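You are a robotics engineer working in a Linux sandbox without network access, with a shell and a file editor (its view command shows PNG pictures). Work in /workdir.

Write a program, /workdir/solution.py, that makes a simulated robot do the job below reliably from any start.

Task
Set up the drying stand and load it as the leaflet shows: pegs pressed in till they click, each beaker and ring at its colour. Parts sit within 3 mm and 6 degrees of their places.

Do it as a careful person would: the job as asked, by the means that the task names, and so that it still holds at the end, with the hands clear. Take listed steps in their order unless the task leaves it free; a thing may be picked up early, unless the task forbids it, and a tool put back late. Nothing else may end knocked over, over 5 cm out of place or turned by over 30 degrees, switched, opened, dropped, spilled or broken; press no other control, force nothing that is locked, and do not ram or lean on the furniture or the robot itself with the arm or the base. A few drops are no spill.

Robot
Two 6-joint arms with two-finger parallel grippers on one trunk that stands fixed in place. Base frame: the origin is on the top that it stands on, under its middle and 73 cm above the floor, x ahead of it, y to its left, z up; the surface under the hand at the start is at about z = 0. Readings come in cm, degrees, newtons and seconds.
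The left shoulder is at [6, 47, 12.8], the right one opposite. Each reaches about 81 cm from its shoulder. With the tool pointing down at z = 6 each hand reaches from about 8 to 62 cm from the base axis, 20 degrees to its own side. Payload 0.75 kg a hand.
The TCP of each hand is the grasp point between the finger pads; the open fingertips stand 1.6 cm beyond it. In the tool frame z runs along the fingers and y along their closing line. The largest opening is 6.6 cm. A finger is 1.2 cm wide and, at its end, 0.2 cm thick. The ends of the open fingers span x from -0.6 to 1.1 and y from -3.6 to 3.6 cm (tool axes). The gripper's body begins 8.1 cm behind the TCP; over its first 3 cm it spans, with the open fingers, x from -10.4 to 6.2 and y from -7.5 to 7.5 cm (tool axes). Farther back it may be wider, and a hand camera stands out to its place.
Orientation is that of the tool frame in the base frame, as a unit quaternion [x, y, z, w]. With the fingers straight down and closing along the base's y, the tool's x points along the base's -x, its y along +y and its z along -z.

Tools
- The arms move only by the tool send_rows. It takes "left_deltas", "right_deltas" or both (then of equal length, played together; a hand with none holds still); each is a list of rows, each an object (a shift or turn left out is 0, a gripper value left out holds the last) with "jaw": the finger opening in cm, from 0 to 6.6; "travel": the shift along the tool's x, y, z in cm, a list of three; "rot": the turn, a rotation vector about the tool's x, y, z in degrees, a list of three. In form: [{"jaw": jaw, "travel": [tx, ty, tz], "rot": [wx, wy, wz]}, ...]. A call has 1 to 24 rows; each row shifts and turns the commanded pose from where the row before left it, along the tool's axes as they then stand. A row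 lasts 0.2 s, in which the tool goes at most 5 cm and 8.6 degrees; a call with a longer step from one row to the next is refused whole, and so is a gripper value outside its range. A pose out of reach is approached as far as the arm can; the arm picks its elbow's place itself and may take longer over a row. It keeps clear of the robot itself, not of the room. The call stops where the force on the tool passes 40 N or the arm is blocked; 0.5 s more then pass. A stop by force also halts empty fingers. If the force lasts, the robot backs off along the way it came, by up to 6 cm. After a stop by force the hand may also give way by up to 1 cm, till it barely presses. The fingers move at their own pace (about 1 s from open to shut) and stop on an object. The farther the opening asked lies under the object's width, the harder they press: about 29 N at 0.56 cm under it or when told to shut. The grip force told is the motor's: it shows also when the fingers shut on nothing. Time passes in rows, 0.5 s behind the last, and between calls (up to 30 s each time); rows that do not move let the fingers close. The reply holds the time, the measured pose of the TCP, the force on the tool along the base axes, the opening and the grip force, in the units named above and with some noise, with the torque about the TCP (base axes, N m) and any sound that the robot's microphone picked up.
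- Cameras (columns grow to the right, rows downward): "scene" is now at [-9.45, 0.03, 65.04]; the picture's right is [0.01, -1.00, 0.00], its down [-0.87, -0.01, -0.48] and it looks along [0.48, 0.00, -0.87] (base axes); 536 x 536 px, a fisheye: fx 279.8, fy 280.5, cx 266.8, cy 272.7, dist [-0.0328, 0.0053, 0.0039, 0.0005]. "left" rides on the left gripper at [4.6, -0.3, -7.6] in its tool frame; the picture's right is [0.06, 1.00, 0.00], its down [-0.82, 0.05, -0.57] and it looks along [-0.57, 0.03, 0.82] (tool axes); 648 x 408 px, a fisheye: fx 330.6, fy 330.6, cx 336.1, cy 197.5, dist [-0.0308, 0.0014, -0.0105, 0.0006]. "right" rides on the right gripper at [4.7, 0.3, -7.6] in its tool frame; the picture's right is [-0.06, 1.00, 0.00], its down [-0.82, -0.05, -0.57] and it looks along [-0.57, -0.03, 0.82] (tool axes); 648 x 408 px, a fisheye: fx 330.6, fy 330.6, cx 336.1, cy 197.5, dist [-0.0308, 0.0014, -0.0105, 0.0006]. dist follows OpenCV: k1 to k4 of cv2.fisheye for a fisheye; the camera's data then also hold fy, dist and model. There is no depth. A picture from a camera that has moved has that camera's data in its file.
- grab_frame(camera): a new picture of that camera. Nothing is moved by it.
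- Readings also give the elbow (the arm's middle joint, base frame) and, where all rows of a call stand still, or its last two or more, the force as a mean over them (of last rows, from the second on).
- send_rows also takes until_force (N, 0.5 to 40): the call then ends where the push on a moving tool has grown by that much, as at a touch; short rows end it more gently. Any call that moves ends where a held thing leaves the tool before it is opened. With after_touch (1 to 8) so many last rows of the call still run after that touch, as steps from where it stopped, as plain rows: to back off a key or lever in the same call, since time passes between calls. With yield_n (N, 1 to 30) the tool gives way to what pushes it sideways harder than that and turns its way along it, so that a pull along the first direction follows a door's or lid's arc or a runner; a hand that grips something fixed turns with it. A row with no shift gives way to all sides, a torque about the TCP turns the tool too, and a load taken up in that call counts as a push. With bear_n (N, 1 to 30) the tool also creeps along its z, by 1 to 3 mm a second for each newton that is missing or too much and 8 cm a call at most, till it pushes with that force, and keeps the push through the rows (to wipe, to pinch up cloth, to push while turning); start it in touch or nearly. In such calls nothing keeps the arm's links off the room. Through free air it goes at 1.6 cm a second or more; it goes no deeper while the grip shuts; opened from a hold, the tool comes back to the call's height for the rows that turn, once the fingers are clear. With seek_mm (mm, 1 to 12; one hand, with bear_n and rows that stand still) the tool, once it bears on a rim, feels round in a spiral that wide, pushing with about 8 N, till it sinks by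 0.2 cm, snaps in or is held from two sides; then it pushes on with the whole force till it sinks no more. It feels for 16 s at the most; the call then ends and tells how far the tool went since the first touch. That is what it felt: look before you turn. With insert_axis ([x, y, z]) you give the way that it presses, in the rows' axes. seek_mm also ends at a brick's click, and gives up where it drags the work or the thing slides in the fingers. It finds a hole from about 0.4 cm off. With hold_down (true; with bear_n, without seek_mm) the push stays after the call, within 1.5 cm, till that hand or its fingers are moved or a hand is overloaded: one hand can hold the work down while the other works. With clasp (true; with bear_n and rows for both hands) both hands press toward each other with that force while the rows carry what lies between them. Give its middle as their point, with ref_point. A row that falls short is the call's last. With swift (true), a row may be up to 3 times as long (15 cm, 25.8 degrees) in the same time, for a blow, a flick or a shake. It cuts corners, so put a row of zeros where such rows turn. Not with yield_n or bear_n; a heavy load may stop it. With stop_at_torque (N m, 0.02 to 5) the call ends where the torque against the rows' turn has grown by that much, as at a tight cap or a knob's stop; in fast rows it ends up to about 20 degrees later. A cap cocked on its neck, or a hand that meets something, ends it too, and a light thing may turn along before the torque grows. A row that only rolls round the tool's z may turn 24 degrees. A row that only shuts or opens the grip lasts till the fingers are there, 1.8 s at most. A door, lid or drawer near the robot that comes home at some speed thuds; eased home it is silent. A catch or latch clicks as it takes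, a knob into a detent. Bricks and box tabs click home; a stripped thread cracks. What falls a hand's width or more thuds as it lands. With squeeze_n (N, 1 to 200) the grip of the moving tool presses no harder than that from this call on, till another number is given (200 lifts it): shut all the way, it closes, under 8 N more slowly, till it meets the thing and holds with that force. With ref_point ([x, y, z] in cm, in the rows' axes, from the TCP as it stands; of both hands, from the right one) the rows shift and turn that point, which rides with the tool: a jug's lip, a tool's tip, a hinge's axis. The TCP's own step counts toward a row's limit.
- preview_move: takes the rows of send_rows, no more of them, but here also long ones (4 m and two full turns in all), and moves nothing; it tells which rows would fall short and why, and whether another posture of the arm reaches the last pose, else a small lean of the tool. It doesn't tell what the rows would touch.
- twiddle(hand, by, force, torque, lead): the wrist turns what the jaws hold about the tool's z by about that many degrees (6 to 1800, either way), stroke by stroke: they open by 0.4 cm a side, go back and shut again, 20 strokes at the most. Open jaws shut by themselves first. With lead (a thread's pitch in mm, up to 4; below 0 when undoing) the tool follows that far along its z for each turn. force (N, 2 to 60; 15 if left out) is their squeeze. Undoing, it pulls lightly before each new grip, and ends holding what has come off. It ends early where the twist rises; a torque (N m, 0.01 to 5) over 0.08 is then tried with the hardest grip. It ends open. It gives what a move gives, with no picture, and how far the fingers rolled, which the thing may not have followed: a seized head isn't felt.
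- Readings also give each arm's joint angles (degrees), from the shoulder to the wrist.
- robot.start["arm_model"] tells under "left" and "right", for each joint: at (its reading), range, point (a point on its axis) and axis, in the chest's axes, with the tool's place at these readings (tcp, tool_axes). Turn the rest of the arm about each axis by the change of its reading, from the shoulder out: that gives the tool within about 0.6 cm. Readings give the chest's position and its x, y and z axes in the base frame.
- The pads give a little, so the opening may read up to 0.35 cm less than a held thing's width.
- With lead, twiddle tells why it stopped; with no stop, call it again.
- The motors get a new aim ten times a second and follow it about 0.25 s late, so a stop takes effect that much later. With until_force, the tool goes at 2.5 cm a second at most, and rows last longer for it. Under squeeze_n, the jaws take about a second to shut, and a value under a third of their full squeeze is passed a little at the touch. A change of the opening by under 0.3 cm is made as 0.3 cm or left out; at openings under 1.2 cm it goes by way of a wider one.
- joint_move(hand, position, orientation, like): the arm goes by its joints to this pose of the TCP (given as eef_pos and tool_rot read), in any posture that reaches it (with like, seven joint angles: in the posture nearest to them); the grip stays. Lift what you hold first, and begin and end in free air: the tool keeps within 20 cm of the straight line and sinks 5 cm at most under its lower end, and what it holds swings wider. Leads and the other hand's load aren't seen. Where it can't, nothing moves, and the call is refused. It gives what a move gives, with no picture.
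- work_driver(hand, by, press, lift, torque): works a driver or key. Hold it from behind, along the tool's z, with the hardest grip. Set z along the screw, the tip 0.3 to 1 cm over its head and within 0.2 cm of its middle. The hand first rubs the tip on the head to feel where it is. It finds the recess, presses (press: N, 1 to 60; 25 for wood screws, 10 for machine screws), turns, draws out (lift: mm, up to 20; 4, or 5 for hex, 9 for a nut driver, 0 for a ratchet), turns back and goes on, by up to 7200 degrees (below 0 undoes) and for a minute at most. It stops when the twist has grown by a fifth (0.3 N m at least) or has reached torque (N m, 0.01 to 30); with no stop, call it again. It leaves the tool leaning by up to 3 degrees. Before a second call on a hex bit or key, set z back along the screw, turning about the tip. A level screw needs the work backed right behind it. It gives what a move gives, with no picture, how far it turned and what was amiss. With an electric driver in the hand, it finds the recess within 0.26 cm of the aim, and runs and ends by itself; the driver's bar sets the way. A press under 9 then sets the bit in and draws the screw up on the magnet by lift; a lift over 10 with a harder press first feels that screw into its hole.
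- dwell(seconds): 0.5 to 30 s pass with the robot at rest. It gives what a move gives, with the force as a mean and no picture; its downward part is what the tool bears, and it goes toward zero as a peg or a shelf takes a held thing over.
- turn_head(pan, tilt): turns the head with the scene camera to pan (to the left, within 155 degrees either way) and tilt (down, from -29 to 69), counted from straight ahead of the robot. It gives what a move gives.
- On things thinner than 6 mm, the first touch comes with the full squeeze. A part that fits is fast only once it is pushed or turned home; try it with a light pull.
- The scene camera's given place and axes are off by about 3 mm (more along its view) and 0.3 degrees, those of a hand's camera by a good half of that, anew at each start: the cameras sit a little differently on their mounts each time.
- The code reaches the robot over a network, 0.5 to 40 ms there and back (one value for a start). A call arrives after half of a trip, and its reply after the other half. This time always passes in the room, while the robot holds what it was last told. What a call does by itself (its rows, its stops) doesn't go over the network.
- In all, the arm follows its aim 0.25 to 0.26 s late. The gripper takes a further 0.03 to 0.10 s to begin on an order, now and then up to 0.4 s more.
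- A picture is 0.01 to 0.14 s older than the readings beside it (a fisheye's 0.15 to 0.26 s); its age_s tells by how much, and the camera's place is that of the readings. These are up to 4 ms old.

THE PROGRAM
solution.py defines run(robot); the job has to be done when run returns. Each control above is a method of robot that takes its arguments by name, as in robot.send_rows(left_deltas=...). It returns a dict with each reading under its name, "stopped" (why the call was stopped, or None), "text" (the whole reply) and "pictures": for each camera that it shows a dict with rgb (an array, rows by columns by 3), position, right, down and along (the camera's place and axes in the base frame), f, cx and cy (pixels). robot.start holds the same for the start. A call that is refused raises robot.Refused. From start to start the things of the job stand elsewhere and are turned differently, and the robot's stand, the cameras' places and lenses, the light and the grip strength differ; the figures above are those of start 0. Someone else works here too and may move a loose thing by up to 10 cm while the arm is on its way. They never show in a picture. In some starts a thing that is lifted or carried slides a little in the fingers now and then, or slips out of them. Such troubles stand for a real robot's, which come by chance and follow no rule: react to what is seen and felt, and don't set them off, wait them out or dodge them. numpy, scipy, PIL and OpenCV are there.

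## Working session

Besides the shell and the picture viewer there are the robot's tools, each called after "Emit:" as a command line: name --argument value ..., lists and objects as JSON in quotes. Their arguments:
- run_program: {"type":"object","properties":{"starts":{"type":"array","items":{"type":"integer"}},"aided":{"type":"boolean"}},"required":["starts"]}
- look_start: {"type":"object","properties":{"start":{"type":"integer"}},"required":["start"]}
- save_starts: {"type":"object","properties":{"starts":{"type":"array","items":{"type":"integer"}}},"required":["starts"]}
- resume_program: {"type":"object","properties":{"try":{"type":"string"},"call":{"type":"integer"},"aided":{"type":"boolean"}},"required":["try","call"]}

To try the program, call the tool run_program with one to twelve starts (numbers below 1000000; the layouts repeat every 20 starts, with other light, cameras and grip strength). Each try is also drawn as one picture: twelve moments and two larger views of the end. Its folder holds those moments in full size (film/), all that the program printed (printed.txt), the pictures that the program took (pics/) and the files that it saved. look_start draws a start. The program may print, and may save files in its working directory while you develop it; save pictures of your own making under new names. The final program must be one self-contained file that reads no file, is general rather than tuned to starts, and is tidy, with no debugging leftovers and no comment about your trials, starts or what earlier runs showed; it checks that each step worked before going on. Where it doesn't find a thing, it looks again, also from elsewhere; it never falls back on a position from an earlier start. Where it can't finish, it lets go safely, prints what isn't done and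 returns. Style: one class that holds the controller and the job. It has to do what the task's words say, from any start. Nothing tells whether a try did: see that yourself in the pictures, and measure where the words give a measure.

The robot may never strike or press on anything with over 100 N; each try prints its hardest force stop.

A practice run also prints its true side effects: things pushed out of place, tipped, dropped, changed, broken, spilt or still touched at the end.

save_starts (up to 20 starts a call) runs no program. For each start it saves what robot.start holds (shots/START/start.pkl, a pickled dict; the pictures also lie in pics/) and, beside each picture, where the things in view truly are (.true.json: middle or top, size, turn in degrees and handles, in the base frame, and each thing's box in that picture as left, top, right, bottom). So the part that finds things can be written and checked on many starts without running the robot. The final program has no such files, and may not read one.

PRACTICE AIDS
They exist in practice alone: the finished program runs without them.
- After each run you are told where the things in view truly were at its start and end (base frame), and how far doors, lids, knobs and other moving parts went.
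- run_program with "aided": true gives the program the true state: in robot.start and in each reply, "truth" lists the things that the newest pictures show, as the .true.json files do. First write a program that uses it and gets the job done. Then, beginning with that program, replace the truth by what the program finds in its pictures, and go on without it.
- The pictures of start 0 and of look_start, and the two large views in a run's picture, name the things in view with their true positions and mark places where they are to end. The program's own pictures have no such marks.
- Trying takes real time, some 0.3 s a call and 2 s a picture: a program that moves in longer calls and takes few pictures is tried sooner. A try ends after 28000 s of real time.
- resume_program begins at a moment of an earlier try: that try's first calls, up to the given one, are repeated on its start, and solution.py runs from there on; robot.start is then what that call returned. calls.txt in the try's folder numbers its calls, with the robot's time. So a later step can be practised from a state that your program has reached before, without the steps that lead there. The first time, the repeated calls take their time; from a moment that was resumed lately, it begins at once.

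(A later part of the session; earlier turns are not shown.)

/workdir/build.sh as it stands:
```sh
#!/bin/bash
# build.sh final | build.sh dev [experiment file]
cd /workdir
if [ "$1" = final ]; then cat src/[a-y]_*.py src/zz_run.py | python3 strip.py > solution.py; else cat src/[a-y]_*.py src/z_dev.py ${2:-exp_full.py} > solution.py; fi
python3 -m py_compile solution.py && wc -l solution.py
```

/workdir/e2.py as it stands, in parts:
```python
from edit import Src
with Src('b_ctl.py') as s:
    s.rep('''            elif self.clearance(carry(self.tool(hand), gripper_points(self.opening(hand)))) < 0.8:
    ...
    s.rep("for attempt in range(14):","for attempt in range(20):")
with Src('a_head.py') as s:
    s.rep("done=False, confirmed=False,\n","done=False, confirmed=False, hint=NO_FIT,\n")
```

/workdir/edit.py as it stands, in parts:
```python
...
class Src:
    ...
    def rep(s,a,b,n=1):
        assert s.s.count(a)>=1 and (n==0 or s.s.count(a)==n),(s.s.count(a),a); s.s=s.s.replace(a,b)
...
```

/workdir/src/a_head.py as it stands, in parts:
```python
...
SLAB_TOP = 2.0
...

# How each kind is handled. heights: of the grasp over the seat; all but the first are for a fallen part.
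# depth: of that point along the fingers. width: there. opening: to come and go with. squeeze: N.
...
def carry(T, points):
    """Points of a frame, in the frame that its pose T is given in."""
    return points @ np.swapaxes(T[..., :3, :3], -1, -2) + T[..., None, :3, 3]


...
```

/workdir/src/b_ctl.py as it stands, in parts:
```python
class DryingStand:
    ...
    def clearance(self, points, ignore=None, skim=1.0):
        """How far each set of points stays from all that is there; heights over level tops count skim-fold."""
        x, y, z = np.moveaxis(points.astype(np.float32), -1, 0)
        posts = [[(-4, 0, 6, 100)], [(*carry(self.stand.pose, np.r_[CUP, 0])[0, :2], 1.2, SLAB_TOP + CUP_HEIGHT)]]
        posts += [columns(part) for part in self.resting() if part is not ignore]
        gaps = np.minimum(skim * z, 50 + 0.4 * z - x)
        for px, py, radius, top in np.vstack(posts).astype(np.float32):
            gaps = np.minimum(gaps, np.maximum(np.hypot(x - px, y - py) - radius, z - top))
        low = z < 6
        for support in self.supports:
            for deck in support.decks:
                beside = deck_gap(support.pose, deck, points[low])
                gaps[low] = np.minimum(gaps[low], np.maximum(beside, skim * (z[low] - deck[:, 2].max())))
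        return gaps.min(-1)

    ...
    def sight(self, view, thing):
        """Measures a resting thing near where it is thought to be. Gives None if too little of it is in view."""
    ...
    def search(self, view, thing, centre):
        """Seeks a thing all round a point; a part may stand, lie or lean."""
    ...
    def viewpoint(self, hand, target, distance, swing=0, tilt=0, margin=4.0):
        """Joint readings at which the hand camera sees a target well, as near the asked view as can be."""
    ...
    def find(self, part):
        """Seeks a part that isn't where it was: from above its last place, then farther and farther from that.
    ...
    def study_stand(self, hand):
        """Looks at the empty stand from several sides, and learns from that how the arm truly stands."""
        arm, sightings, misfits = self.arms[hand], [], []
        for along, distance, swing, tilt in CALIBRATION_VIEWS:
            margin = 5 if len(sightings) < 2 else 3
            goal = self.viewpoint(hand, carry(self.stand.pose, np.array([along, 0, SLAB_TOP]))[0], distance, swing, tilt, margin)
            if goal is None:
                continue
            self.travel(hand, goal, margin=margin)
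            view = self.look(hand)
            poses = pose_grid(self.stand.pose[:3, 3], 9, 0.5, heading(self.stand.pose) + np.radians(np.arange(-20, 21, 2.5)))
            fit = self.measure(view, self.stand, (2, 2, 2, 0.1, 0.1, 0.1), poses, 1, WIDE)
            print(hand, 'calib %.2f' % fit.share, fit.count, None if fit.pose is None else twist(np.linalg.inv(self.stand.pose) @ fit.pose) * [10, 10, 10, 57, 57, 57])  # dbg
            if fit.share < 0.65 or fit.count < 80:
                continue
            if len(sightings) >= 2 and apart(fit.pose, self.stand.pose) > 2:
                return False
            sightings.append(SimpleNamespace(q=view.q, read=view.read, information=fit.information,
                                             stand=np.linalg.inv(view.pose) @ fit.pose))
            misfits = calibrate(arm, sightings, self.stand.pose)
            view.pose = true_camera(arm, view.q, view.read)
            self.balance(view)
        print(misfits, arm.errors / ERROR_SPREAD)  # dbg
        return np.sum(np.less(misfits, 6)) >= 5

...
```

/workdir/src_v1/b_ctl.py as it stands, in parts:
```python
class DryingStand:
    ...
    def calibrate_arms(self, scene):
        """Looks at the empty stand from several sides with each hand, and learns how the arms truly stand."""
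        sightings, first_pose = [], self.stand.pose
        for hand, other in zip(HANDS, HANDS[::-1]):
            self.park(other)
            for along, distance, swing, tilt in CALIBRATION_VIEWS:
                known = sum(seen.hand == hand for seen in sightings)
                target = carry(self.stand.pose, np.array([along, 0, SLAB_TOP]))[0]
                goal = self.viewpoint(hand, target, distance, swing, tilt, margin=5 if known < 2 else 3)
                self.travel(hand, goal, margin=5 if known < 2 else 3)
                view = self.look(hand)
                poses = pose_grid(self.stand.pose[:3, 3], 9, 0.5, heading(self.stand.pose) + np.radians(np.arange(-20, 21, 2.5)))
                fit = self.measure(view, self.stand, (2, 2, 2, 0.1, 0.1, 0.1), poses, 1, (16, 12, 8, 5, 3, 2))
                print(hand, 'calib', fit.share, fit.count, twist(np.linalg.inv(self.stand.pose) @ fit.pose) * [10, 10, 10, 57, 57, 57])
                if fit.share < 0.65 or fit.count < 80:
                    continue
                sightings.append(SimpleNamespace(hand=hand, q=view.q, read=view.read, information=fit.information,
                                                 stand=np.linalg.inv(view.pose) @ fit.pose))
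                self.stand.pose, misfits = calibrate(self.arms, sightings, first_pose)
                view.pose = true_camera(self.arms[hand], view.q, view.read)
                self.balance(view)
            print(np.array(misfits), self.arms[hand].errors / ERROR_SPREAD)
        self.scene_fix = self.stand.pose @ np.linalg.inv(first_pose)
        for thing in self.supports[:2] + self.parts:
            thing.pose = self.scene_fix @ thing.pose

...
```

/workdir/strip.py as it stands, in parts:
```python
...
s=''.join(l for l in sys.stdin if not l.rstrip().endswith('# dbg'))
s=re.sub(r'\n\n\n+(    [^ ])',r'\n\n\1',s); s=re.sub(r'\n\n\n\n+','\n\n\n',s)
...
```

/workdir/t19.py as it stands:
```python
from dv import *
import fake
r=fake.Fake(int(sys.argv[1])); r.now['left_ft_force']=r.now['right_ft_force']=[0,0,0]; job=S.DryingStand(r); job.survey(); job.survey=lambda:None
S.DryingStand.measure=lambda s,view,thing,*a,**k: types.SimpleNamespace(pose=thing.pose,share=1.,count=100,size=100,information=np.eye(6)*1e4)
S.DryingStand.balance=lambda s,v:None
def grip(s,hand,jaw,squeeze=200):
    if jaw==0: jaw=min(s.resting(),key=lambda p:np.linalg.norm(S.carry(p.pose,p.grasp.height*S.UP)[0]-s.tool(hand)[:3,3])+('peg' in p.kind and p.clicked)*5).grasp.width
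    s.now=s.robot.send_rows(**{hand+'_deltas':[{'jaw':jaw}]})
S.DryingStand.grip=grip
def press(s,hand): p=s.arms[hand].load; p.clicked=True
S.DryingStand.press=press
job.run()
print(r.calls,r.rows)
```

Emit:
run_program --starts '[90,91,94,96,97,98,100,103,105,113]' --aided true

```text
start 90: the program ran to its end; ended at 970 s after 392 calls; force stops 0; side effects: none; picture: runs/024_start90/film.png
truly, at the start (base frame, cm): stone drying stand base middle [38.0, 0.5, 2.7], turned 85.0 degrees; pink beaker middle [37.1, 22.5, 4.6], turned -93.0 degrees; pink beaker ring middle [29.1, 30.6, 1.5], turned -93.0 degrees; yellow beaker middle [38.0, 37.7, 4.6], turned -93.0 degrees; yellow beaker ring middle [28.7, 23.4, 1.5], turned -93.0 degrees; blue beaker middle [37.5, 30.1, 4.6], turned -93.0 degrees; blue beaker ring middle [29.6, 37.8, 1.5], turned -93.0 degrees; small green brush middle [27.0, -28.5, 6.8], turned -90.0 degrees; long drying peg middle [40.0, -22.0, 4.8], turned -90.0 degrees; short drying peg middle [34.0, -22.0, 3.6], turned -90.0 degrees; long drying peg middle [40.0, -28.5, 4.8], turned -90.0 degrees; short drying peg middle [34.0, -28.5, 3.6], turned -90.0 degrees; long drying peg middle [40.0, -35.0, 4.8], turned -90.0 degrees; short drying peg middle [34.0, -35.0, 3.6], turned -90.0 degrees; white beaker tray middle [33.3, 30.4, 0.7], turned -93.0 degrees; teal peg tray middle [34.0, -28.5, 1.7], turned -90.0 degrees
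truly, at the end (base frame, cm): stone drying stand base middle [38.0, 0.5, 2.7], turned 85.0 degrees; pink beaker middle [34.0, -9.5, 5.9], turned 102.0 degrees; pink beaker ring middle [29.1, 30.6, 1.5], turned -93.0 degrees; yellow beaker middle [52.7, 21.0, 2.4], turned -176.0 degrees; yellow beaker ring middle [28.7, 23.4, 1.5], turned -93.0 degrees; blue beaker middle [37.5, 30.1, 4.6], turned -93.0 degrees; blue beaker ring middle [29.6, 37.8, 1.5], turned -93.0 degrees; small green brush middle [26.5, -28.7, 6.8], turned -90.0 degrees; short drying peg middle [42.2, 5.2, 3.7], turned 153.0 degrees; long drying peg middle [34.6, -1.8, 4.9], turned -64.0 degrees; short drying peg middle [41.0, -10.0, 3.7], turned -75.0 degrees; long drying peg middle [35.3, 5.8, 4.9], turned -43.0 degrees; short drying peg middle [41.6, -2.4, 3.7], turned -23.0 degrees; white beaker tray middle [33.3, 30.4, 0.7], turned -93.0 degrees; teal peg tray middle [33.5, -28.7, 1.7], turned -90.0 degrees; yellow t-shirt middle [38.3, 53.5, 1.1], its own corners (two of the hem, then the upper outer ends) [[49.3, 56.3, 1.3], [49.2, 48.7, 0.8], [41.3, 46.9, 0.9], [41.2, 59.8, 1.1]], the middle of its top edge [49.5, 54.0, 0.9], 28% lying open
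The drops {'beaker': [1, 0.5849084303014631], 'ring': [2, 0.44101270890635047]}
Setback: the short peg did not go into its place
Setback: DROPPED yellow beaker at [43.49 15.17 13.34]
Setback: no hand can take the yellow beaker as it lies
Setback: no hand can take the yellow beaker as it lies
Setback: no hand can take the yellow beaker as it lies
Setback: no hand can take the yellow beaker as it lies
Setback: no hand can take the yellow beaker as it lies
Setback: no hand can take the yellow beaker as it lies
Setback: no hand can take the yellow beaker as it lies
Setback: no hand can take the yellow beaker as it lies
Setback: no hand can take the yellow beaker as it lies
Setback: no hand can take the yellow beaker as it lies
Setback: no hand can take the yellow beaker as it lies
Setback: no hand can take the yellow beaker as it lies
Setback: no hand can take the yellow beaker as it lies
Setback: no hand can take the yellow beaker as it lies
Setback: no hand can take the yellow beaker as it lies
Setback: no hand can take the yellow beaker as it lies
Setback: no hand can take the yellow beaker as it lies
Setback: no hand can take the yellow beaker as it lies
Setback: no hand can take the yellow beaker as it lies
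Giving up: the yellow beaker could not be brought to its place
Not in its place: yellow beaker, blue beaker, pink ring, yellow ring, blue ring, brush
The try took 1344 s, cpu 565 s

start 91: the program ran to its end; ended at 617 s after 553 calls; force stops 0; side effects: none; picture: runs/024_start91/film.png
truly, at the start (base frame, cm): stone drying stand base middle [31.7, -3.3, 2.7], turned -171.0 degrees; pink beaker middle [37.3, 19.0, 4.6], turned -96.0 degrees; pink beaker ring middle [29.7, 27.4, 1.5], turned -96.0 degrees; yellow beaker middle [38.9, 34.1, 4.6], turned -96.0 degrees; yellow beaker ring middle [29.0, 20.3, 1.5], turned -96.0 degrees; blue beaker middle [38.1, 26.6, 4.6], turned -96.0 degrees; blue beaker ring middle [30.5, 34.6, 1.5], turned -96.0 degrees; small green brush middle [25.3, -29.1, 6.8], turned -85.0 degrees; long drying peg middle [37.7, -21.5, 4.8], turned -85.0 degrees; short drying peg middle [31.7, -22.0, 3.6], turned -85.0 degrees; long drying peg middle [38.2, -28.0, 4.8], turned -85.0 degrees; short drying peg middle [32.2, -28.5, 3.6], turned -85.0 degrees; long drying peg middle [38.8, -34.5, 4.8], turned -85.0 degrees; short drying peg middle [32.8, -35.0, 3.6], turned -85.0 degrees; teal peg tray middle [32.2, -28.5, 1.7], turned -85.0 degrees; white beaker tray middle [33.9, 27.0, 0.7], turned -96.0 degrees
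truly, at the end (base frame, cm): stone drying stand base middle [31.7, -3.3, 2.7], turned -171.0 degrees; pink beaker middle [42.2, -4.8, 5.9], turned -47.0 degrees; pink beaker ring middle [41.2, 2.0, 2.8], turned -96.0 degrees; yellow beaker middle [34.8, -6.0, 5.9], turned -177.0 degrees; yellow beaker ring middle [33.6, 0.9, 2.8], turned -76.0 degrees; blue beaker middle [27.3, -7.2, 5.9], turned -111.0 degrees; blue beaker ring middle [26.2, -0.3, 2.8], turned -113.0 degrees; small green brush middle [20.5, -5.2, 8.1], turned -40.0 degrees; short drying peg middle [33.6, 0.9, 3.7], turned -74.0 degrees; short drying peg middle [26.1, -0.4, 3.7], turned -64.0 degrees; short drying peg middle [41.1, 2.1, 3.7], turned -30.0 degrees; teal peg tray middle [31.6, -28.9, 1.7], turned -85.0 degrees; white beaker tray middle [33.9, 27.0, 0.7], turned -96.0 degrees; yellow t-shirt middle [38.3, 53.5, 1.1], its own corners (two of the hem, then the upper outer ends) [[49.3, 56.3, 1.3], [49.2, 48.7, 0.8], [41.3, 46.9, 0.9], [41.3, 59.8, 1.1]], the middle of its top edge [49.5, 54.0, 0.9], 28% lying open
The drops {'beaker': [0, 0.0], 'ring': [0, 0.8371924857611334]}
Setback: DROPPED blue beaker at [38.04 26.96 10.49]
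Setback: DROPPED blue ring at [30.04  5.58  8.16]
The drying stand is set up and loaded.
The try took 706 s, cpu 41 s

start 94: the program ran to its end; ended at 666 s after 548 calls; force stops 0; side effects: none; picture: runs/024_start94/film.png
truly, at the start (base frame, cm): stone drying stand base middle [26.1, 2.3, 2.7], turned 30.0 degrees; pink beaker middle [37.2, 21.9, 4.6], turned -90.0 degrees; pink beaker ring middle [28.8, 29.5, 1.5], turned -90.0 degrees; yellow beaker middle [37.2, 37.1, 4.6], turned -90.0 degrees; yellow beaker ring middle [28.8, 22.3, 1.5], turned -90.0 degrees; blue beaker middle [37.2, 29.5, 4.6], turned -90.0 degrees; blue beaker ring middle [28.8, 36.7, 1.5], turned -90.0 degrees; small green brush middle [26.1, -28.4, 6.8], turned -93.0 degrees; long drying peg middle [39.4, -22.6, 4.8], turned -93.0 degrees; short drying peg middle [33.4, -22.3, 3.6], turned -93.0 degrees; long drying peg middle [39.0, -29.1, 4.8], turned -93.0 degrees; short drying peg middle [33.1, -28.7, 3.6], turned -93.0 degrees; long drying peg middle [38.7, -35.6, 4.8], turned -93.0 degrees; short drying peg middle [32.7, -35.2, 3.6], turned -93.0 degrees; drying stand leaflet middle [60.2, -10.8, 13.3], turned -81.0 degrees; white beaker tray middle [33.0, 29.5, 0.7], turned -90.0 degrees
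truly, at the end (base frame, cm): stone drying stand base middle [26.1, 2.3, 2.7], turned 30.0 degrees; pink beaker middle [15.5, 0.1, 5.9], turned -123.0 degrees; pink beaker ring middle [19.0, -6.1, 2.8], turned -127.0 degrees; yellow beaker middle [22.2, 3.9, 5.9], turned -151.0 degrees; yellow beaker ring middle [25.7, -2.1, 2.8], turned -100.0 degrees; blue beaker middle [28.9, 7.6, 5.9], turned -160.0 degrees; blue beaker ring middle [32.3, 1.4, 2.8], turned -95.0 degrees; small green brush middle [36.0, 7.8, 8.1], turned 89.0 degrees; short drying peg middle [32.4, 1.5, 3.7], turned -73.0 degrees; short drying peg middle [25.7, -2.3, 3.7], turned -50.0 degrees; short drying peg middle [19.1, -6.0, 3.7], turned -32.0 degrees; white beaker tray middle [33.0, 29.5, 0.7], turned -90.0 degrees; teal peg tray middle [32.6, -29.0, 1.7], turned -93.0 degrees; yellow t-shirt middle [38.3, 53.5, 1.1], its own corners (two of the hem, then the upper outer ends) [[49.3, 56.3, 1.3], [49.2, 48.7, 0.8], [41.3, 46.9, 0.9], [41.3, 59.8, 1.1]], the middle of its top edge [49.5, 54.0, 0.9], 28% lying open
The drops {'beaker': [2, 0.0], 'ring': [2, 0.0]}
Setback: stopped in row 7 (left hand): the held thing left the tool; the commanded pose is now the measured one
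Setback: stopped in row 14 (left hand): the held thing left the tool; the commanded pose is now the measured one
Setback: DROPPED blue beaker at [36.73 29.61  8.99]
Setback: stopped in row 8 (left hand): the held thing left the tool; the commanded pose is now the measured one
Setback: DROPPED blue ring at [28.96 36.59  9.94]
The drying stand is set up and loaded.
The try took 734 s, cpu 52 s

start 96: the program ran to its end; ended at 750 s after 612 calls; force stops 0; side effects: none; picture: runs/024_start96/film.png
truly, at the start (base frame, cm): stone drying stand base middle [30.8, -3.4, 2.7], turned -6.0 degrees; pink beaker middle [38.8, 20.6, 4.6], turned -85.0 degrees; pink beaker ring middle [29.8, 27.5, 1.5], turned -85.0 degrees; yellow beaker middle [37.6, 35.8, 4.6], turned -85.0 degrees; yellow beaker ring middle [30.4, 20.3, 1.5], turned -85.0 degrees; blue beaker middle [38.2, 28.2, 4.6], turned -85.0 degrees; blue beaker ring middle [29.2, 34.7, 1.5], turned -85.0 degrees; small green brush middle [26.3, -26.6, 6.8], turned -86.0 degrees; long drying peg middle [38.7, -19.1, 4.8], turned -86.0 degrees; short drying peg middle [32.8, -19.6, 3.6], turned -86.0 degrees; long drying peg middle [39.2, -25.6, 4.8], turned -86.0 degrees; short drying peg middle [33.3, -26.1, 3.6], turned -86.0 degrees; long drying peg middle [39.7, -32.1, 4.8], turned -86.0 degrees; short drying peg middle [33.8, -32.6, 3.6], turned -86.0 degrees; teal peg tray middle [33.3, -26.1, 1.7], turned -86.0 degrees; white beaker tray middle [34.0, 27.9, 0.7], turned -85.0 degrees
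truly, at the end (base frame, cm): stone drying stand base middle [30.8, -3.4, 2.7], turned -6.0 degrees; pink beaker middle [21.1, 1.0, 5.9], turned -122.0 degrees; pink beaker ring middle [20.2, -6.0, 2.8], turned -25.0 degrees; yellow beaker middle [28.6, 0.2, 5.9], turned -112.0 degrees; yellow beaker ring middle [27.9, -6.8, 2.8], turned -142.0 degrees; blue beaker middle [36.1, -0.8, 5.9], turned -118.0 degrees; blue beaker ring middle [35.3, -7.8, 2.8], turned -151.0 degrees; small green brush middle [42.1, -4.6, 8.1], turned 66.0 degrees; short drying peg middle [20.3, -6.0, 3.7], turned -59.0 degrees; short drying peg middle [35.4, -7.7, 3.7], turned -79.0 degrees; short drying peg middle [27.8, -6.9, 3.7], turned -41.0 degrees; white beaker tray middle [34.0, 27.9, 0.7], turned -85.0 degrees; teal peg tray middle [32.5, -26.5, 1.7], turned -85.0 degrees; yellow t-shirt middle [38.3, 53.5, 1.1], its own corners (two of the hem, then the upper outer ends) [[49.3, 56.3, 1.3], [49.2, 48.7, 0.8], [41.3, 46.9, 0.9], [41.3, 59.8, 1.1]], the middle of its top edge [49.5, 54.0, 0.9], 28% lying open
The drops {'beaker': [2, 0.989263681265079], 'ring': [2, 0.2810085543040368]}
Setback: DROPPED blue beaker at [36.26 -0.4  10.3 ]
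Setback: DROPPED pink ring at [31.72 16.89 13.35]
Setback: the yellow ring lay badly in the fingers
The drying stand is set up and loaded.
The try took 853 s, cpu 67 s

start 97: the program ran to its end; ended at 602 s after 517 calls; force stops 0; side effects: none; picture: runs/024_start97/film.png
truly, at the start (base frame, cm): stone drying stand base middle [29.3, 3.2, 2.7], turned -27.0 degrees; pink beaker middle [37.2, 21.9, 4.6], turned -90.0 degrees; pink beaker ring middle [28.8, 29.5, 1.5], turned -90.0 degrees; yellow beaker middle [37.2, 37.1, 4.6], turned -90.0 degrees; yellow beaker ring middle [28.8, 22.3, 1.5], turned -90.0 degrees; blue beaker middle [37.2, 29.5, 4.6], turned -90.0 degrees; blue beaker ring middle [28.8, 36.7, 1.5], turned -90.0 degrees; small green brush middle [26.9, -26.9, 6.8], turned -89.0 degrees; long drying peg middle [39.8, -20.2, 4.8], turned -89.0 degrees; short drying peg middle [33.8, -20.3, 3.6], turned -89.0 degrees; long drying peg middle [39.9, -26.7, 4.8], turned -89.0 degrees; short drying peg middle [33.9, -26.8, 3.6], turned -89.0 degrees; long drying peg middle [40.0, -33.2, 4.8], turned -89.0 degrees; short drying peg middle [34.0, -33.3, 3.6], turned -89.0 degrees; teal peg tray middle [33.9, -26.8, 1.7], turned -89.0 degrees; white beaker tray middle [33.0, 29.5, 0.7], turned -90.0 degrees
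truly, at the end (base frame, cm): stone drying stand base middle [29.3, 3.2, 2.7], turned -27.0 degrees; pink beaker middle [21.5, 10.7, 5.9], turned -106.0 degrees; pink beaker ring middle [18.5, 4.3, 2.8], turned -25.0 degrees; yellow beaker middle [28.3, 7.3, 5.9], turned -136.0 degrees; yellow beaker ring middle [25.3, 1.0, 2.8], turned -6.0 degrees; blue beaker middle [35.2, 3.9, 5.9], turned -102.0 degrees; blue beaker ring middle [32.0, -2.4, 2.8], turned -15.0 degrees; small green brush middle [39.4, -1.8, 8.1], turned 144.0 degrees; short drying peg middle [18.4, 4.3, 3.7], turned -53.0 degrees; short drying peg middle [32.1, -2.4, 3.7], turned -56.0 degrees; short drying peg middle [25.3, 0.9, 3.7], turned -30.0 degrees; white beaker tray middle [33.0, 29.5, 0.7], turned -90.0 degrees; teal peg tray middle [33.5, -27.2, 1.7], turned -89.0 degrees; yellow t-shirt middle [38.3, 53.5, 1.1], its own corners (two of the hem, then the upper outer ends) [[49.3, 56.3, 1.3], [49.2, 48.7, 0.8], [41.3, 46.9, 0.9], [41.3, 59.8, 1.1]], the middle of its top edge [49.5, 54.0, 0.9], 28% lying open
The drops {'beaker': [1, 0.0], 'ring': [1, 0.0]}
Setback: DROPPED blue beaker at [37.39 29.5   8.93]
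Setback: DROPPED yellow ring at [29.43 22.18 12.08]
The drying stand is set up and loaded.
The try took 693 s, cpu 41 s

start 98: the program ran to its end; ended at 692 s after 608 calls; force stops 0; side effects: none; picture: runs/024_start98/film.png
truly, at the start (base frame, cm): stone drying stand base middle [27.7, 0.0, 2.7], turned -30.0 degrees; pink beaker middle [37.5, 19.7, 4.6], turned -90.0 degrees; pink beaker ring middle [29.1, 27.2, 1.5], turned -90.0 degrees; yellow beaker middle [37.4, 34.9, 4.6], turned -90.0 degrees; yellow beaker ring middle [29.1, 20.0, 1.5], turned -90.0 degrees; blue beaker middle [37.5, 27.3, 4.6], turned -90.0 degrees; blue beaker ring middle [29.0, 34.4, 1.5], turned -90.0 degrees; small green brush middle [25.4, -26.9, 6.8], turned -98.0 degrees; long drying peg middle [39.2, -22.4, 4.8], turned -98.0 degrees; short drying peg middle [33.3, -21.5, 3.6], turned -98.0 degrees; long drying peg middle [38.3, -28.8, 4.8], turned -98.0 degrees; short drying peg middle [32.4, -27.9, 3.6], turned -98.0 degrees; long drying peg middle [37.4, -35.2, 4.8], turned -98.0 degrees; short drying peg middle [31.4, -34.4, 3.6], turned -98.0 degrees; white beaker tray middle [33.3, 27.2, 0.7], turned -90.0 degrees; teal peg tray middle [32.4, -27.9, 1.7], turned -98.0 degrees
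truly, at the end (base frame, cm): stone drying stand base middle [27.7, 0.0, 2.7], turned -30.0 degrees; pink beaker middle [20.5, 7.7, 5.9], turned -119.0 degrees; pink beaker ring middle [17.0, 1.7, 2.8], turned -30.0 degrees; yellow beaker middle [26.9, 4.0, 5.9], turned -136.0 degrees; yellow beaker ring middle [23.6, -2.1, 2.8], turned -49.0 degrees; blue beaker middle [33.5, 0.4, 5.9], turned -105.0 degrees; blue beaker ring middle [30.1, -5.9, 2.8], turned -19.0 degrees; small green brush middle [37.6, -5.5, 8.1], turned -88.0 degrees; short drying peg middle [17.0, 1.7, 3.7], turned -68.0 degrees; short drying peg middle [30.1, -5.8, 3.7], turned -70.0 degrees; short drying peg middle [23.6, -2.1, 3.7], turned -31.0 degrees; teal peg tray middle [31.6, -28.6, 1.7], turned -99.0 degrees; white beaker tray middle [33.3, 27.2, 0.7], turned -90.0 degrees; yellow t-shirt middle [38.3, 53.5, 1.1], its own corners (two of the hem, then the upper outer ends) [[49.3, 56.3, 1.3], [49.2, 48.7, 0.8], [41.3, 46.9, 0.9], [41.3, 59.8, 1.1]], the middle of its top edge [49.5, 54.0, 0.9], 28% lying open
The drops {'beaker': [2, 0.5755723895747201], 'ring': [1, 0.9578596694368662]}
Setback: DROPPED yellow beaker at [35.52 17.13 10.51]
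Setback: DROPPED yellow ring at [24.2  -1.16 11.24]
The drying stand is set up and loaded.
The try took 783 s, cpu 48 s

start 100: the program ran to its end; ended at 650 s after 537 calls; force stops 0; side effects: none; picture: runs/024_start100/film.png
truly, at the start (base frame, cm): stone drying stand base middle [26.1, -1.3, 2.7], turned 148.0 degrees; pink beaker middle [37.1, 19.0, 4.6], turned -90.0 degrees; pink beaker ring middle [28.8, 26.7, 1.5], turned -90.0 degrees; yellow beaker middle [37.2, 34.2, 4.6], turned -90.0 degrees; yellow beaker ring middle [28.7, 19.5, 1.5], turned -90.0 degrees; blue beaker middle [37.2, 26.6, 4.6], turned -90.0 degrees; blue beaker ring middle [28.8, 33.9, 1.5], turned -90.0 degrees; small green brush middle [25.6, -28.2, 6.8], turned -90.0 degrees; long drying peg middle [38.6, -21.6, 4.8], turned -90.0 degrees; short drying peg middle [32.6, -21.7, 3.6], turned -90.0 degrees; long drying peg middle [38.6, -28.1, 4.8], turned -90.0 degrees; short drying peg middle [32.6, -28.2, 3.6], turned -90.0 degrees; long drying peg middle [38.6, -34.6, 4.8], turned -90.0 degrees; short drying peg middle [32.6, -34.7, 3.6], turned -90.0 degrees; white beaker tray middle [33.0, 26.6, 0.7], turned -90.0 degrees; teal peg tray middle [32.6, -28.2, 1.7], turned -90.0 degrees
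truly, at the end (base frame, cm): stone drying stand base middle [26.1, -1.4, 2.7], turned 148.0 degrees; pink beaker middle [33.1, -9.6, 5.9], turned -83.0 degrees; pink beaker ring middle [36.9, -3.8, 2.8], turned -124.0 degrees; yellow beaker middle [26.7, -5.5, 5.9], turned -133.0 degrees; yellow beaker ring middle [30.3, 0.5, 2.8], turned -114.0 degrees; blue beaker middle [20.2, -1.4, 5.9], turned 54.0 degrees; blue beaker ring middle [23.8, 4.5, 2.8], turned -134.0 degrees; small green brush middle [16.6, 4.7, 8.1], turned 29.0 degrees; short drying peg middle [23.9, 4.5, 3.7], turned -60.0 degrees; short drying peg middle [36.8, -3.6, 3.7], turned -74.0 degrees; short drying peg middle [30.4, 0.4, 3.7], turned -34.0 degrees; teal peg tray middle [32.1, -28.3, 1.7], turned -90.0 degrees; white beaker tray middle [33.0, 26.6, 0.7], turned -90.0 degrees; yellow t-shirt middle [38.3, 53.5, 1.1], its own corners (two of the hem, then the upper outer ends) [[49.3, 56.3, 1.3], [49.2, 48.7, 0.8], [41.3, 46.9, 0.9], [41.3, 59.8, 1.1]], the middle of its top edge [49.5, 54.0, 0.9], 28% lying open
The drops {'beaker': [2, 0.3594817020938835], 'ring': [1, 0.7628365438461291]}
Setback: DROPPED blue beaker at [35.26 16.05  9.96]
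Setback: DROPPED pink ring at [37.74 -3.3   8.48]
Setback: the pink ring has shifted
The drying stand is set up and loaded.
The try took 727 s, cpu 47 s

start 103: the program ran to its end; ended at 714 s after 615 calls; force stops 0; side effects: none; picture: runs/024_start103/film.png
truly, at the start (base frame, cm): stone drying stand base middle [28.9, 2.8, 2.7], turned 164.0 degrees; pink beaker middle [37.2, 22.5, 4.6], turned -94.0 degrees; pink beaker ring middle [29.3, 30.6, 1.5], turned -94.0 degrees; yellow beaker middle [38.1, 37.7, 4.6], turned -94.0 degrees; yellow beaker ring middle [28.8, 23.5, 1.5], turned -94.0 degrees; blue beaker middle [37.7, 30.1, 4.6], turned -94.0 degrees; blue beaker ring middle [29.7, 37.8, 1.5], turned -94.0 degrees; small green brush middle [26.4, -28.3, 6.8], turned -81.0 degrees; long drying peg middle [38.3, -19.9, 4.8], turned -81.0 degrees; short drying peg middle [32.3, -20.8, 3.6], turned -81.0 degrees; long drying peg middle [39.2, -26.4, 4.8], turned -81.0 degrees; short drying peg middle [33.3, -27.3, 3.6], turned -81.0 degrees; long drying peg middle [40.2, -32.8, 4.8], turned -81.0 degrees; short drying peg middle [34.3, -33.7, 3.6], turned -81.0 degrees; white beaker tray middle [33.5, 30.4, 0.7], turned -94.0 degrees; teal peg tray middle [33.3, -27.3, 1.7], turned -81.0 degrees
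truly, at the end (base frame, cm): stone drying stand base middle [28.9, 2.8, 2.7], turned 164.0 degrees; pink beaker middle [37.8, -3.1, 5.9], turned -90.0 degrees; pink beaker ring middle [39.9, 3.7, 2.8], turned 157.0 degrees; yellow beaker middle [30.7, -1.1, 5.9], turned -131.0 degrees; yellow beaker ring middle [32.5, 5.8, 2.8], turned -90.0 degrees; blue beaker middle [23.3, 1.3, 5.9], turned -109.0 degrees; blue beaker ring middle [25.2, 7.9, 2.8], turned -116.0 degrees; small green brush middle [18.1, 6.0, 8.1], turned 161.0 degrees; short drying peg middle [25.2, 7.9, 3.7], turned -90.0 degrees; short drying peg middle [39.8, 3.7, 3.7], turned 158.0 degrees; short drying peg middle [32.5, 5.8, 3.7], turned -23.0 degrees; white beaker tray middle [33.5, 30.4, 0.7], turned -94.0 degrees; teal peg tray middle [32.7, -27.5, 1.7], turned -82.0 degrees; yellow t-shirt middle [38.3, 53.5, 1.1], its own corners (two of the hem, then the upper outer ends) [[49.3, 56.3, 1.3], [49.2, 48.7, 0.8], [41.3, 46.9, 0.9], [41.3, 59.8, 1.1]], the middle of its top edge [49.5, 54.0, 0.9], 28% lying open
The drops {'beaker': [2, 0.0], 'ring': [0, 0.15769676815923894]}
Setback: the short peg did not go into its place
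Setback: the short peg did not go into its place
Setback: DROPPED yellow beaker at [37.46 38.07  9.  ]
Setback: DROPPED pink ring at [31.77 26.7   8.24]
The drying stand is set up and loaded.
The try took 857 s, cpu 56 s

start 105: the program ran to its end; ended at 745 s after 647 calls; force stops 0; side effects: none; picture: runs/024_start105/film.png
truly, at the start (base frame, cm): stone drying stand base middle [34.8, -4.5, 2.7], turned -174.0 degrees; pink beaker middle [37.7, 21.1, 4.6], turned -88.0 degrees; pink beaker ring middle [29.0, 28.4, 1.5], turned -88.0 degrees; yellow beaker middle [37.1, 36.3, 4.6], turned -88.0 degrees; yellow beaker ring middle [29.3, 21.2, 1.5], turned -88.0 degrees; blue beaker middle [37.4, 28.7, 4.6], turned -88.0 degrees; blue beaker ring middle [28.8, 35.6, 1.5], turned -88.0 degrees; small green brush middle [25.8, -27.5, 6.8], turned -97.0 degrees; long drying peg middle [39.4, -22.5, 4.8], turned -97.0 degrees; short drying peg middle [33.5, -21.8, 3.6], turned -97.0 degrees; long drying peg middle [38.7, -29.0, 4.8], turned -97.0 degrees; short drying peg middle [32.7, -28.3, 3.6], turned -97.0 degrees; long drying peg middle [37.9, -35.4, 4.8], turned -97.0 degrees; short drying peg middle [32.0, -34.7, 3.6], turned -97.0 degrees; white beaker tray middle [33.2, 28.6, 0.7], turned -88.0 degrees; teal peg tray middle [32.7, -28.3, 1.7], turned -97.0 degrees
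truly, at the end (base frame, cm): stone drying stand base middle [34.8, -4.5, 2.7], turned -174.0 degrees; pink beaker middle [45.4, -6.5, 5.9], turned 10.0 degrees; pink beaker ring middle [44.6, 0.4, 2.8], turned 62.0 degrees; yellow beaker middle [37.8, -7.4, 5.9], turned -74.0 degrees; yellow beaker ring middle [37.1, -0.4, 2.8], turned -80.0 degrees; blue beaker middle [30.2, -8.3, 5.9], turned -102.0 degrees; blue beaker ring middle [29.5, -1.3, 2.8], turned -70.0 degrees; small green brush middle [23.6, -5.8, 8.1], turned 67.0 degrees; short drying peg middle [37.0, -0.4, 3.7], turned -94.0 degrees; short drying peg middle [29.4, -1.3, 3.7], turned -77.0 degrees; short drying peg middle [44.6, 0.4, 3.7], turned -110.0 degrees; white beaker tray middle [33.2, 28.6, 0.7], turned -88.0 degrees; teal peg tray middle [32.0, -28.8, 1.7], turned -97.0 degrees; yellow t-shirt middle [38.3, 53.5, 1.1], its own corners (two of the hem, then the upper outer ends) [[49.3, 56.3, 1.3], [49.2, 48.7, 0.8], [41.3, 46.9, 0.9], [41.3, 59.8, 1.1]], the middle of its top edge [49.5, 54.0, 0.9], 28% lying open
The drops {'beaker': [2, 0.0], 'ring': [0, 0.39572908920731925]}
Setback: DROPPED yellow beaker at [36.92 37.04  9.51]
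Setback: the pink ring was not where it had been
Setback: DROPPED pink ring at [43.37 15.99  8.63]
Setback: the pink ring has shifted
The drying stand is set up and loaded.
The try took 852 s, cpu 51 s

start 113: the program ran to its end; ended at 713 s after 637 calls; force stops 0; side effects: none; picture: runs/024_start113/film.png
truly, at the start (base frame, cm): stone drying stand base middle [28.8, -2.6, 2.7], turned -161.0 degrees; pink beaker middle [38.3, 20.6, 4.6], turned -86.0 degrees; pink beaker ring middle [29.4, 27.5, 1.5], turned -86.0 degrees; yellow beaker middle [37.2, 35.7, 4.6], turned -86.0 degrees; yellow beaker ring middle [29.9, 20.4, 1.5], turned -86.0 degrees; blue beaker middle [37.8, 28.2, 4.6], turned -86.0 degrees; blue beaker ring middle [28.9, 34.7, 1.5], turned -86.0 degrees; small green brush middle [27.0, -28.5, 6.8], turned -90.0 degrees; long drying peg middle [40.0, -22.0, 4.8], turned -90.0 degrees; short drying peg middle [34.0, -22.0, 3.6], turned -90.0 degrees; long drying peg middle [40.0, -28.5, 4.8], turned -90.0 degrees; short drying peg middle [34.0, -28.5, 3.6], turned -90.0 degrees; long drying peg middle [40.0, -35.0, 4.8], turned -90.0 degrees; short drying peg middle [34.0, -35.0, 3.6], turned -90.0 degrees; teal peg tray middle [34.0, -28.5, 1.7], turned -90.0 degrees; white beaker tray middle [33.6, 27.9, 0.7], turned -86.0 degrees
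truly, at the end (base frame, cm): stone drying stand base middle [28.8, -2.6, 2.7], turned -161.0 degrees; pink beaker middle [39.5, -2.3, 5.9], turned -137.0 degrees; pink beaker ring middle [37.3, 4.3, 2.8], turned -86.0 degrees; yellow beaker middle [32.4, -4.9, 5.9], turned -171.0 degrees; yellow beaker ring middle [30.0, 1.8, 2.8], turned -64.0 degrees; blue beaker middle [25.1, -7.2, 5.9], turned -106.0 degrees; blue beaker ring middle [22.9, -0.6, 2.8], turned -108.0 degrees; small green brush middle [18.1, -6.3, 8.1], turned 170.0 degrees; short drying peg middle [37.3, 4.3, 3.7], turned -105.0 degrees; short drying peg middle [22.9, -0.6, 3.7], turned -52.0 degrees; short drying peg middle [30.1, 1.8, 3.7], turned -35.0 degrees; teal peg tray middle [33.4, -28.6, 1.7], turned -91.0 degrees; white beaker tray middle [33.6, 27.9, 0.7], turned -86.0 degrees; yellow t-shirt middle [38.3, 53.5, 1.1], its own corners (two of the hem, then the upper outer ends) [[49.3, 56.3, 1.3], [49.2, 48.7, 0.8], [41.3, 46.9, 0.9], [41.3, 59.8, 1.1]], the middle of its top edge [49.5, 54.0, 0.9], 28% lying open
The drops {'beaker': [1, 0.0], 'ring': [2, 0.7017253879044841]}
Setback: DROPPED yellow beaker at [37.24 35.52  9.23]
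Setback: DROPPED yellow ring at [31.45  6.81  8.19]
The drying stand is set up and loaded.
The try took 819 s, cpu 47 s
```

```bash
cd /workdir && python3 score.py 024 | cut -c1-140; grep "PICK\|left the tool\|gripped" runs/024_start94/dbg.txt | grep -v Setback | sed -n 13,40p | cut -c1-60 | paste - - | head -20; grep -h -A1 "gripped 4" runs/023*/dbg.txt | grep gripped | awk '{print $3}' | sort -n | awk '{a[NR]=$1} END{print a[1],a[int(NR/4)],a[int(NR/2)],a[int(3*NR/4)],a[NR]}'
```

```text
024_start100 13 beakers [0.9 0.9 0.3] rings [2.2 0.8 1.2] [('pink beaker ring', '-2.0 0.9', [2.0, 3.6], 0)]
024_start103 13 beakers [1.3 2.  1.7] rings [0.9 0.1 0.4] []
024_start105 13 beakers [1.2 0.4 0.8] rings [0.5 1.1 0.7] [('pink beaker ring', '-0.5 -0.1', [2.0, 3.6], 180)]
024_start113 13 beakers [0.4 1.2 0.8] rings [0.4 0.8 0.4] []
024_start90 13 beakers [  1.2 291.  244.4] rings [422.7 288.4 349.8] [('pink beaker ring', '394.4 152.0', [0.7, 2.3], 0), ('yellow beaker', 
024_start91 13 beakers [0.8 0.4 0.9] rings [1.5 0.4 1.1] []
024_start94 13 beakers [1.8 1.1 0.3] rings [1.5 1.7 1. ] []
024_start96 13 beakers [0.6 1.  0.9] rings [0.8 0.8 1.3] [('pink beaker ring', '-0.8 -0.1', [2.0, 3.6], 180)]
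024_start97 13 beakers [1.4 1.3 0.8] rings [0.4 0.7 0.9] []
024_start98 13 beakers [1.4 1.2 1.6] rings [0.6 0.8 1.2] []
PICK pink beaker left 10 0.1	   gripped 4.4 9.4
[279] stopped in row 7 (left hand): the held thing left the 	PICK pink beaker left 10 0.1
   gripped 4.41 9.8	[291] stopped in row 14 (left hand): the held thing left the
PICK pink beaker left 10 0.1	   gripped 4.4 9.2
PICK yellow beaker left 10 0.3	   gripped 4.47 9.9
PICK blue beaker left 10 0.3	   gripped 4.49 9.5
PICK blue beaker left 10 0.3	   gripped 4.48 9.8
PICK pink ring left 0 0.7	   gripped 4.37 8.5
PICK yellow ring left 0 0.7	   gripped 4.48 4.8
[429] stopped in row 8 (left hand): the held thing left the 	PICK yellow ring left 0 0.7
   gripped 4.47 6.3	PICK blue ring left 0 0.8
   gripped 4.37 8.5	PICK blue ring left 0 0.7
   gripped 4.42 8.1	PICK brush right 40 4.6
   gripped 1.12 31.8	
4.8 8.1 9.1 9.9 13.0
```

```bash
cd /workdir && grep -n "seen = self.sight(view, part)" -A4 src/b_ctl.py | cut -c1-120; cat > e3.py <<'E'
from edit import Src
with Src('b_ctl.py') as s:
    s.rep("posts = [[(-4, 0, 6, 100)], ","posts = [[MAST], ")
    s.rep("np.minimum(skim * z, 50 + 0.4 * z - x)","np.minimum(skim * z, FAR_LIMIT + FAR_SLOPE * z - x)")
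    s.rep('''            goal = self.viewpoint(hand, carry(self.stand.pose, np.array([along, 0, SLAB_TOP]))[0], distance, swing, tilt, margin)
''','''            target = carry(self.stand.pose, np.array([along, 0, SLAB_TOP]))[0]
            goal = self.viewpoint(hand, target, distance, swing, tilt, margin)
''')
with Src('a_head.py') as s:
    s.rep('''# How each kind is handled.''','''MAST = (-4, 0, 6, 100)  # the robot's own, as an upright cylinder: x, y, radius, top
FAR_LIMIT, FAR_SLOPE = 50.0, 0.4  # the hands stay this side of the leaflet, which leans back at the table's far side

# How each kind is handled.''')
E
python3 e3.py && ./build.sh final && cat > unused.py <<'E'
import ast,re,collections
src=open('solution.py').read(); t=ast.parse(src)
words=collections.Counter(re.findall(r'\w+',src))
for n in ast.walk(t):
    if isinstance(n,ast.FunctionDef):
        if words[n.name]<2: print('unused def',n.name)
        st={x.id for x in ast.walk(n) if isinstance(x,ast.Name) and isinstance(x.ctx,ast.Store)}|{a.arg for a in n.args.args}
        ld={x.id for x in ast.walk(n) if isinstance(x,ast.Name) and isinstance(x.ctx,ast.Load)}
        if st-ld-{'_','self'}: print(n.name,st-ld)
for n in t.body:
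    if isinstance(n,ast.Assign):
        for x in ast.walk(n):
            if isinstance(x,ast.Name) and isinstance(x.ctx,ast.Store) and words[x.id]<2: print('unused const',x.id)
E
python3 unused.py; grep -n -i "dbg\|debug\|truth\|open(\|pickle\|trial\|earlier\|print(" solution.py; awk 'length>125' solution.py | wc -l; rm -rf src_v8; cp -r src src_v8
```

```text
677:        seen = self.sight(view, part)
678-        print('   PLACED', part.name, seen, part.clicked, twist(np.linalg.inv(self.seat(part)) @ part.pose)[:3] * 10
679-        if not seen and not part.clicked:
680-            self.find(part)
681-
1403 solution.py
unused def __init__
1348:                print(f'Setback: {setback}')
1385:                print(f'The {hand} hand could not stand clear: {setback}')
1396:            print(f'Giving up: {reason}')
1399:        print(f'Not in its place: {", ".join(undone)}' if undone else 'The drying stand is set up and loaded.')
0
```

```bash
cd /workdir && cat > e4.py <<'E'
from edit import Src
import re
with Src('b_ctl.py') as s:
    m=re.search(r"        seen = self.sight\(view, part\)\n(.*\n)        if not seen and not part.clicked:\n            self.find\(part\)\n",s.s)
    s.s=s.s.replace(m.group(0),"        if not self.sight(view, part) and not part.clicked:\n            self.find(part)\n"+m.group(1).replace(" seen,","").replace("print(","part.pose is None or print(",1))
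E
python3 e4.py && ./build.sh dev && timeout 500 python3 t19.py 5 2>&1 | tail -2; ./build.sh final; grep -n "def put" -A16 solution.py | tail -8; md5sum solution.py; cp solution.py final_a.py
```

```text
1506 solution.py
The drying stand is set up and loaded.
287 1231
1402 solution.py
1271-        self.sight(view, self.stand)
1272-        if part.clicked or part.kind == 'brush':
1273-            part.pose = self.seat(part)
1274-        if not self.sight(view, part) and not part.clicked:
1275-            self.find(part)
1276-
1277-    def set_down(self, hand, spot):
1278-        """Sets the held part down at a stopover."""
1f2d3862b53f326c0e5e548e09b40747  solution.py
```

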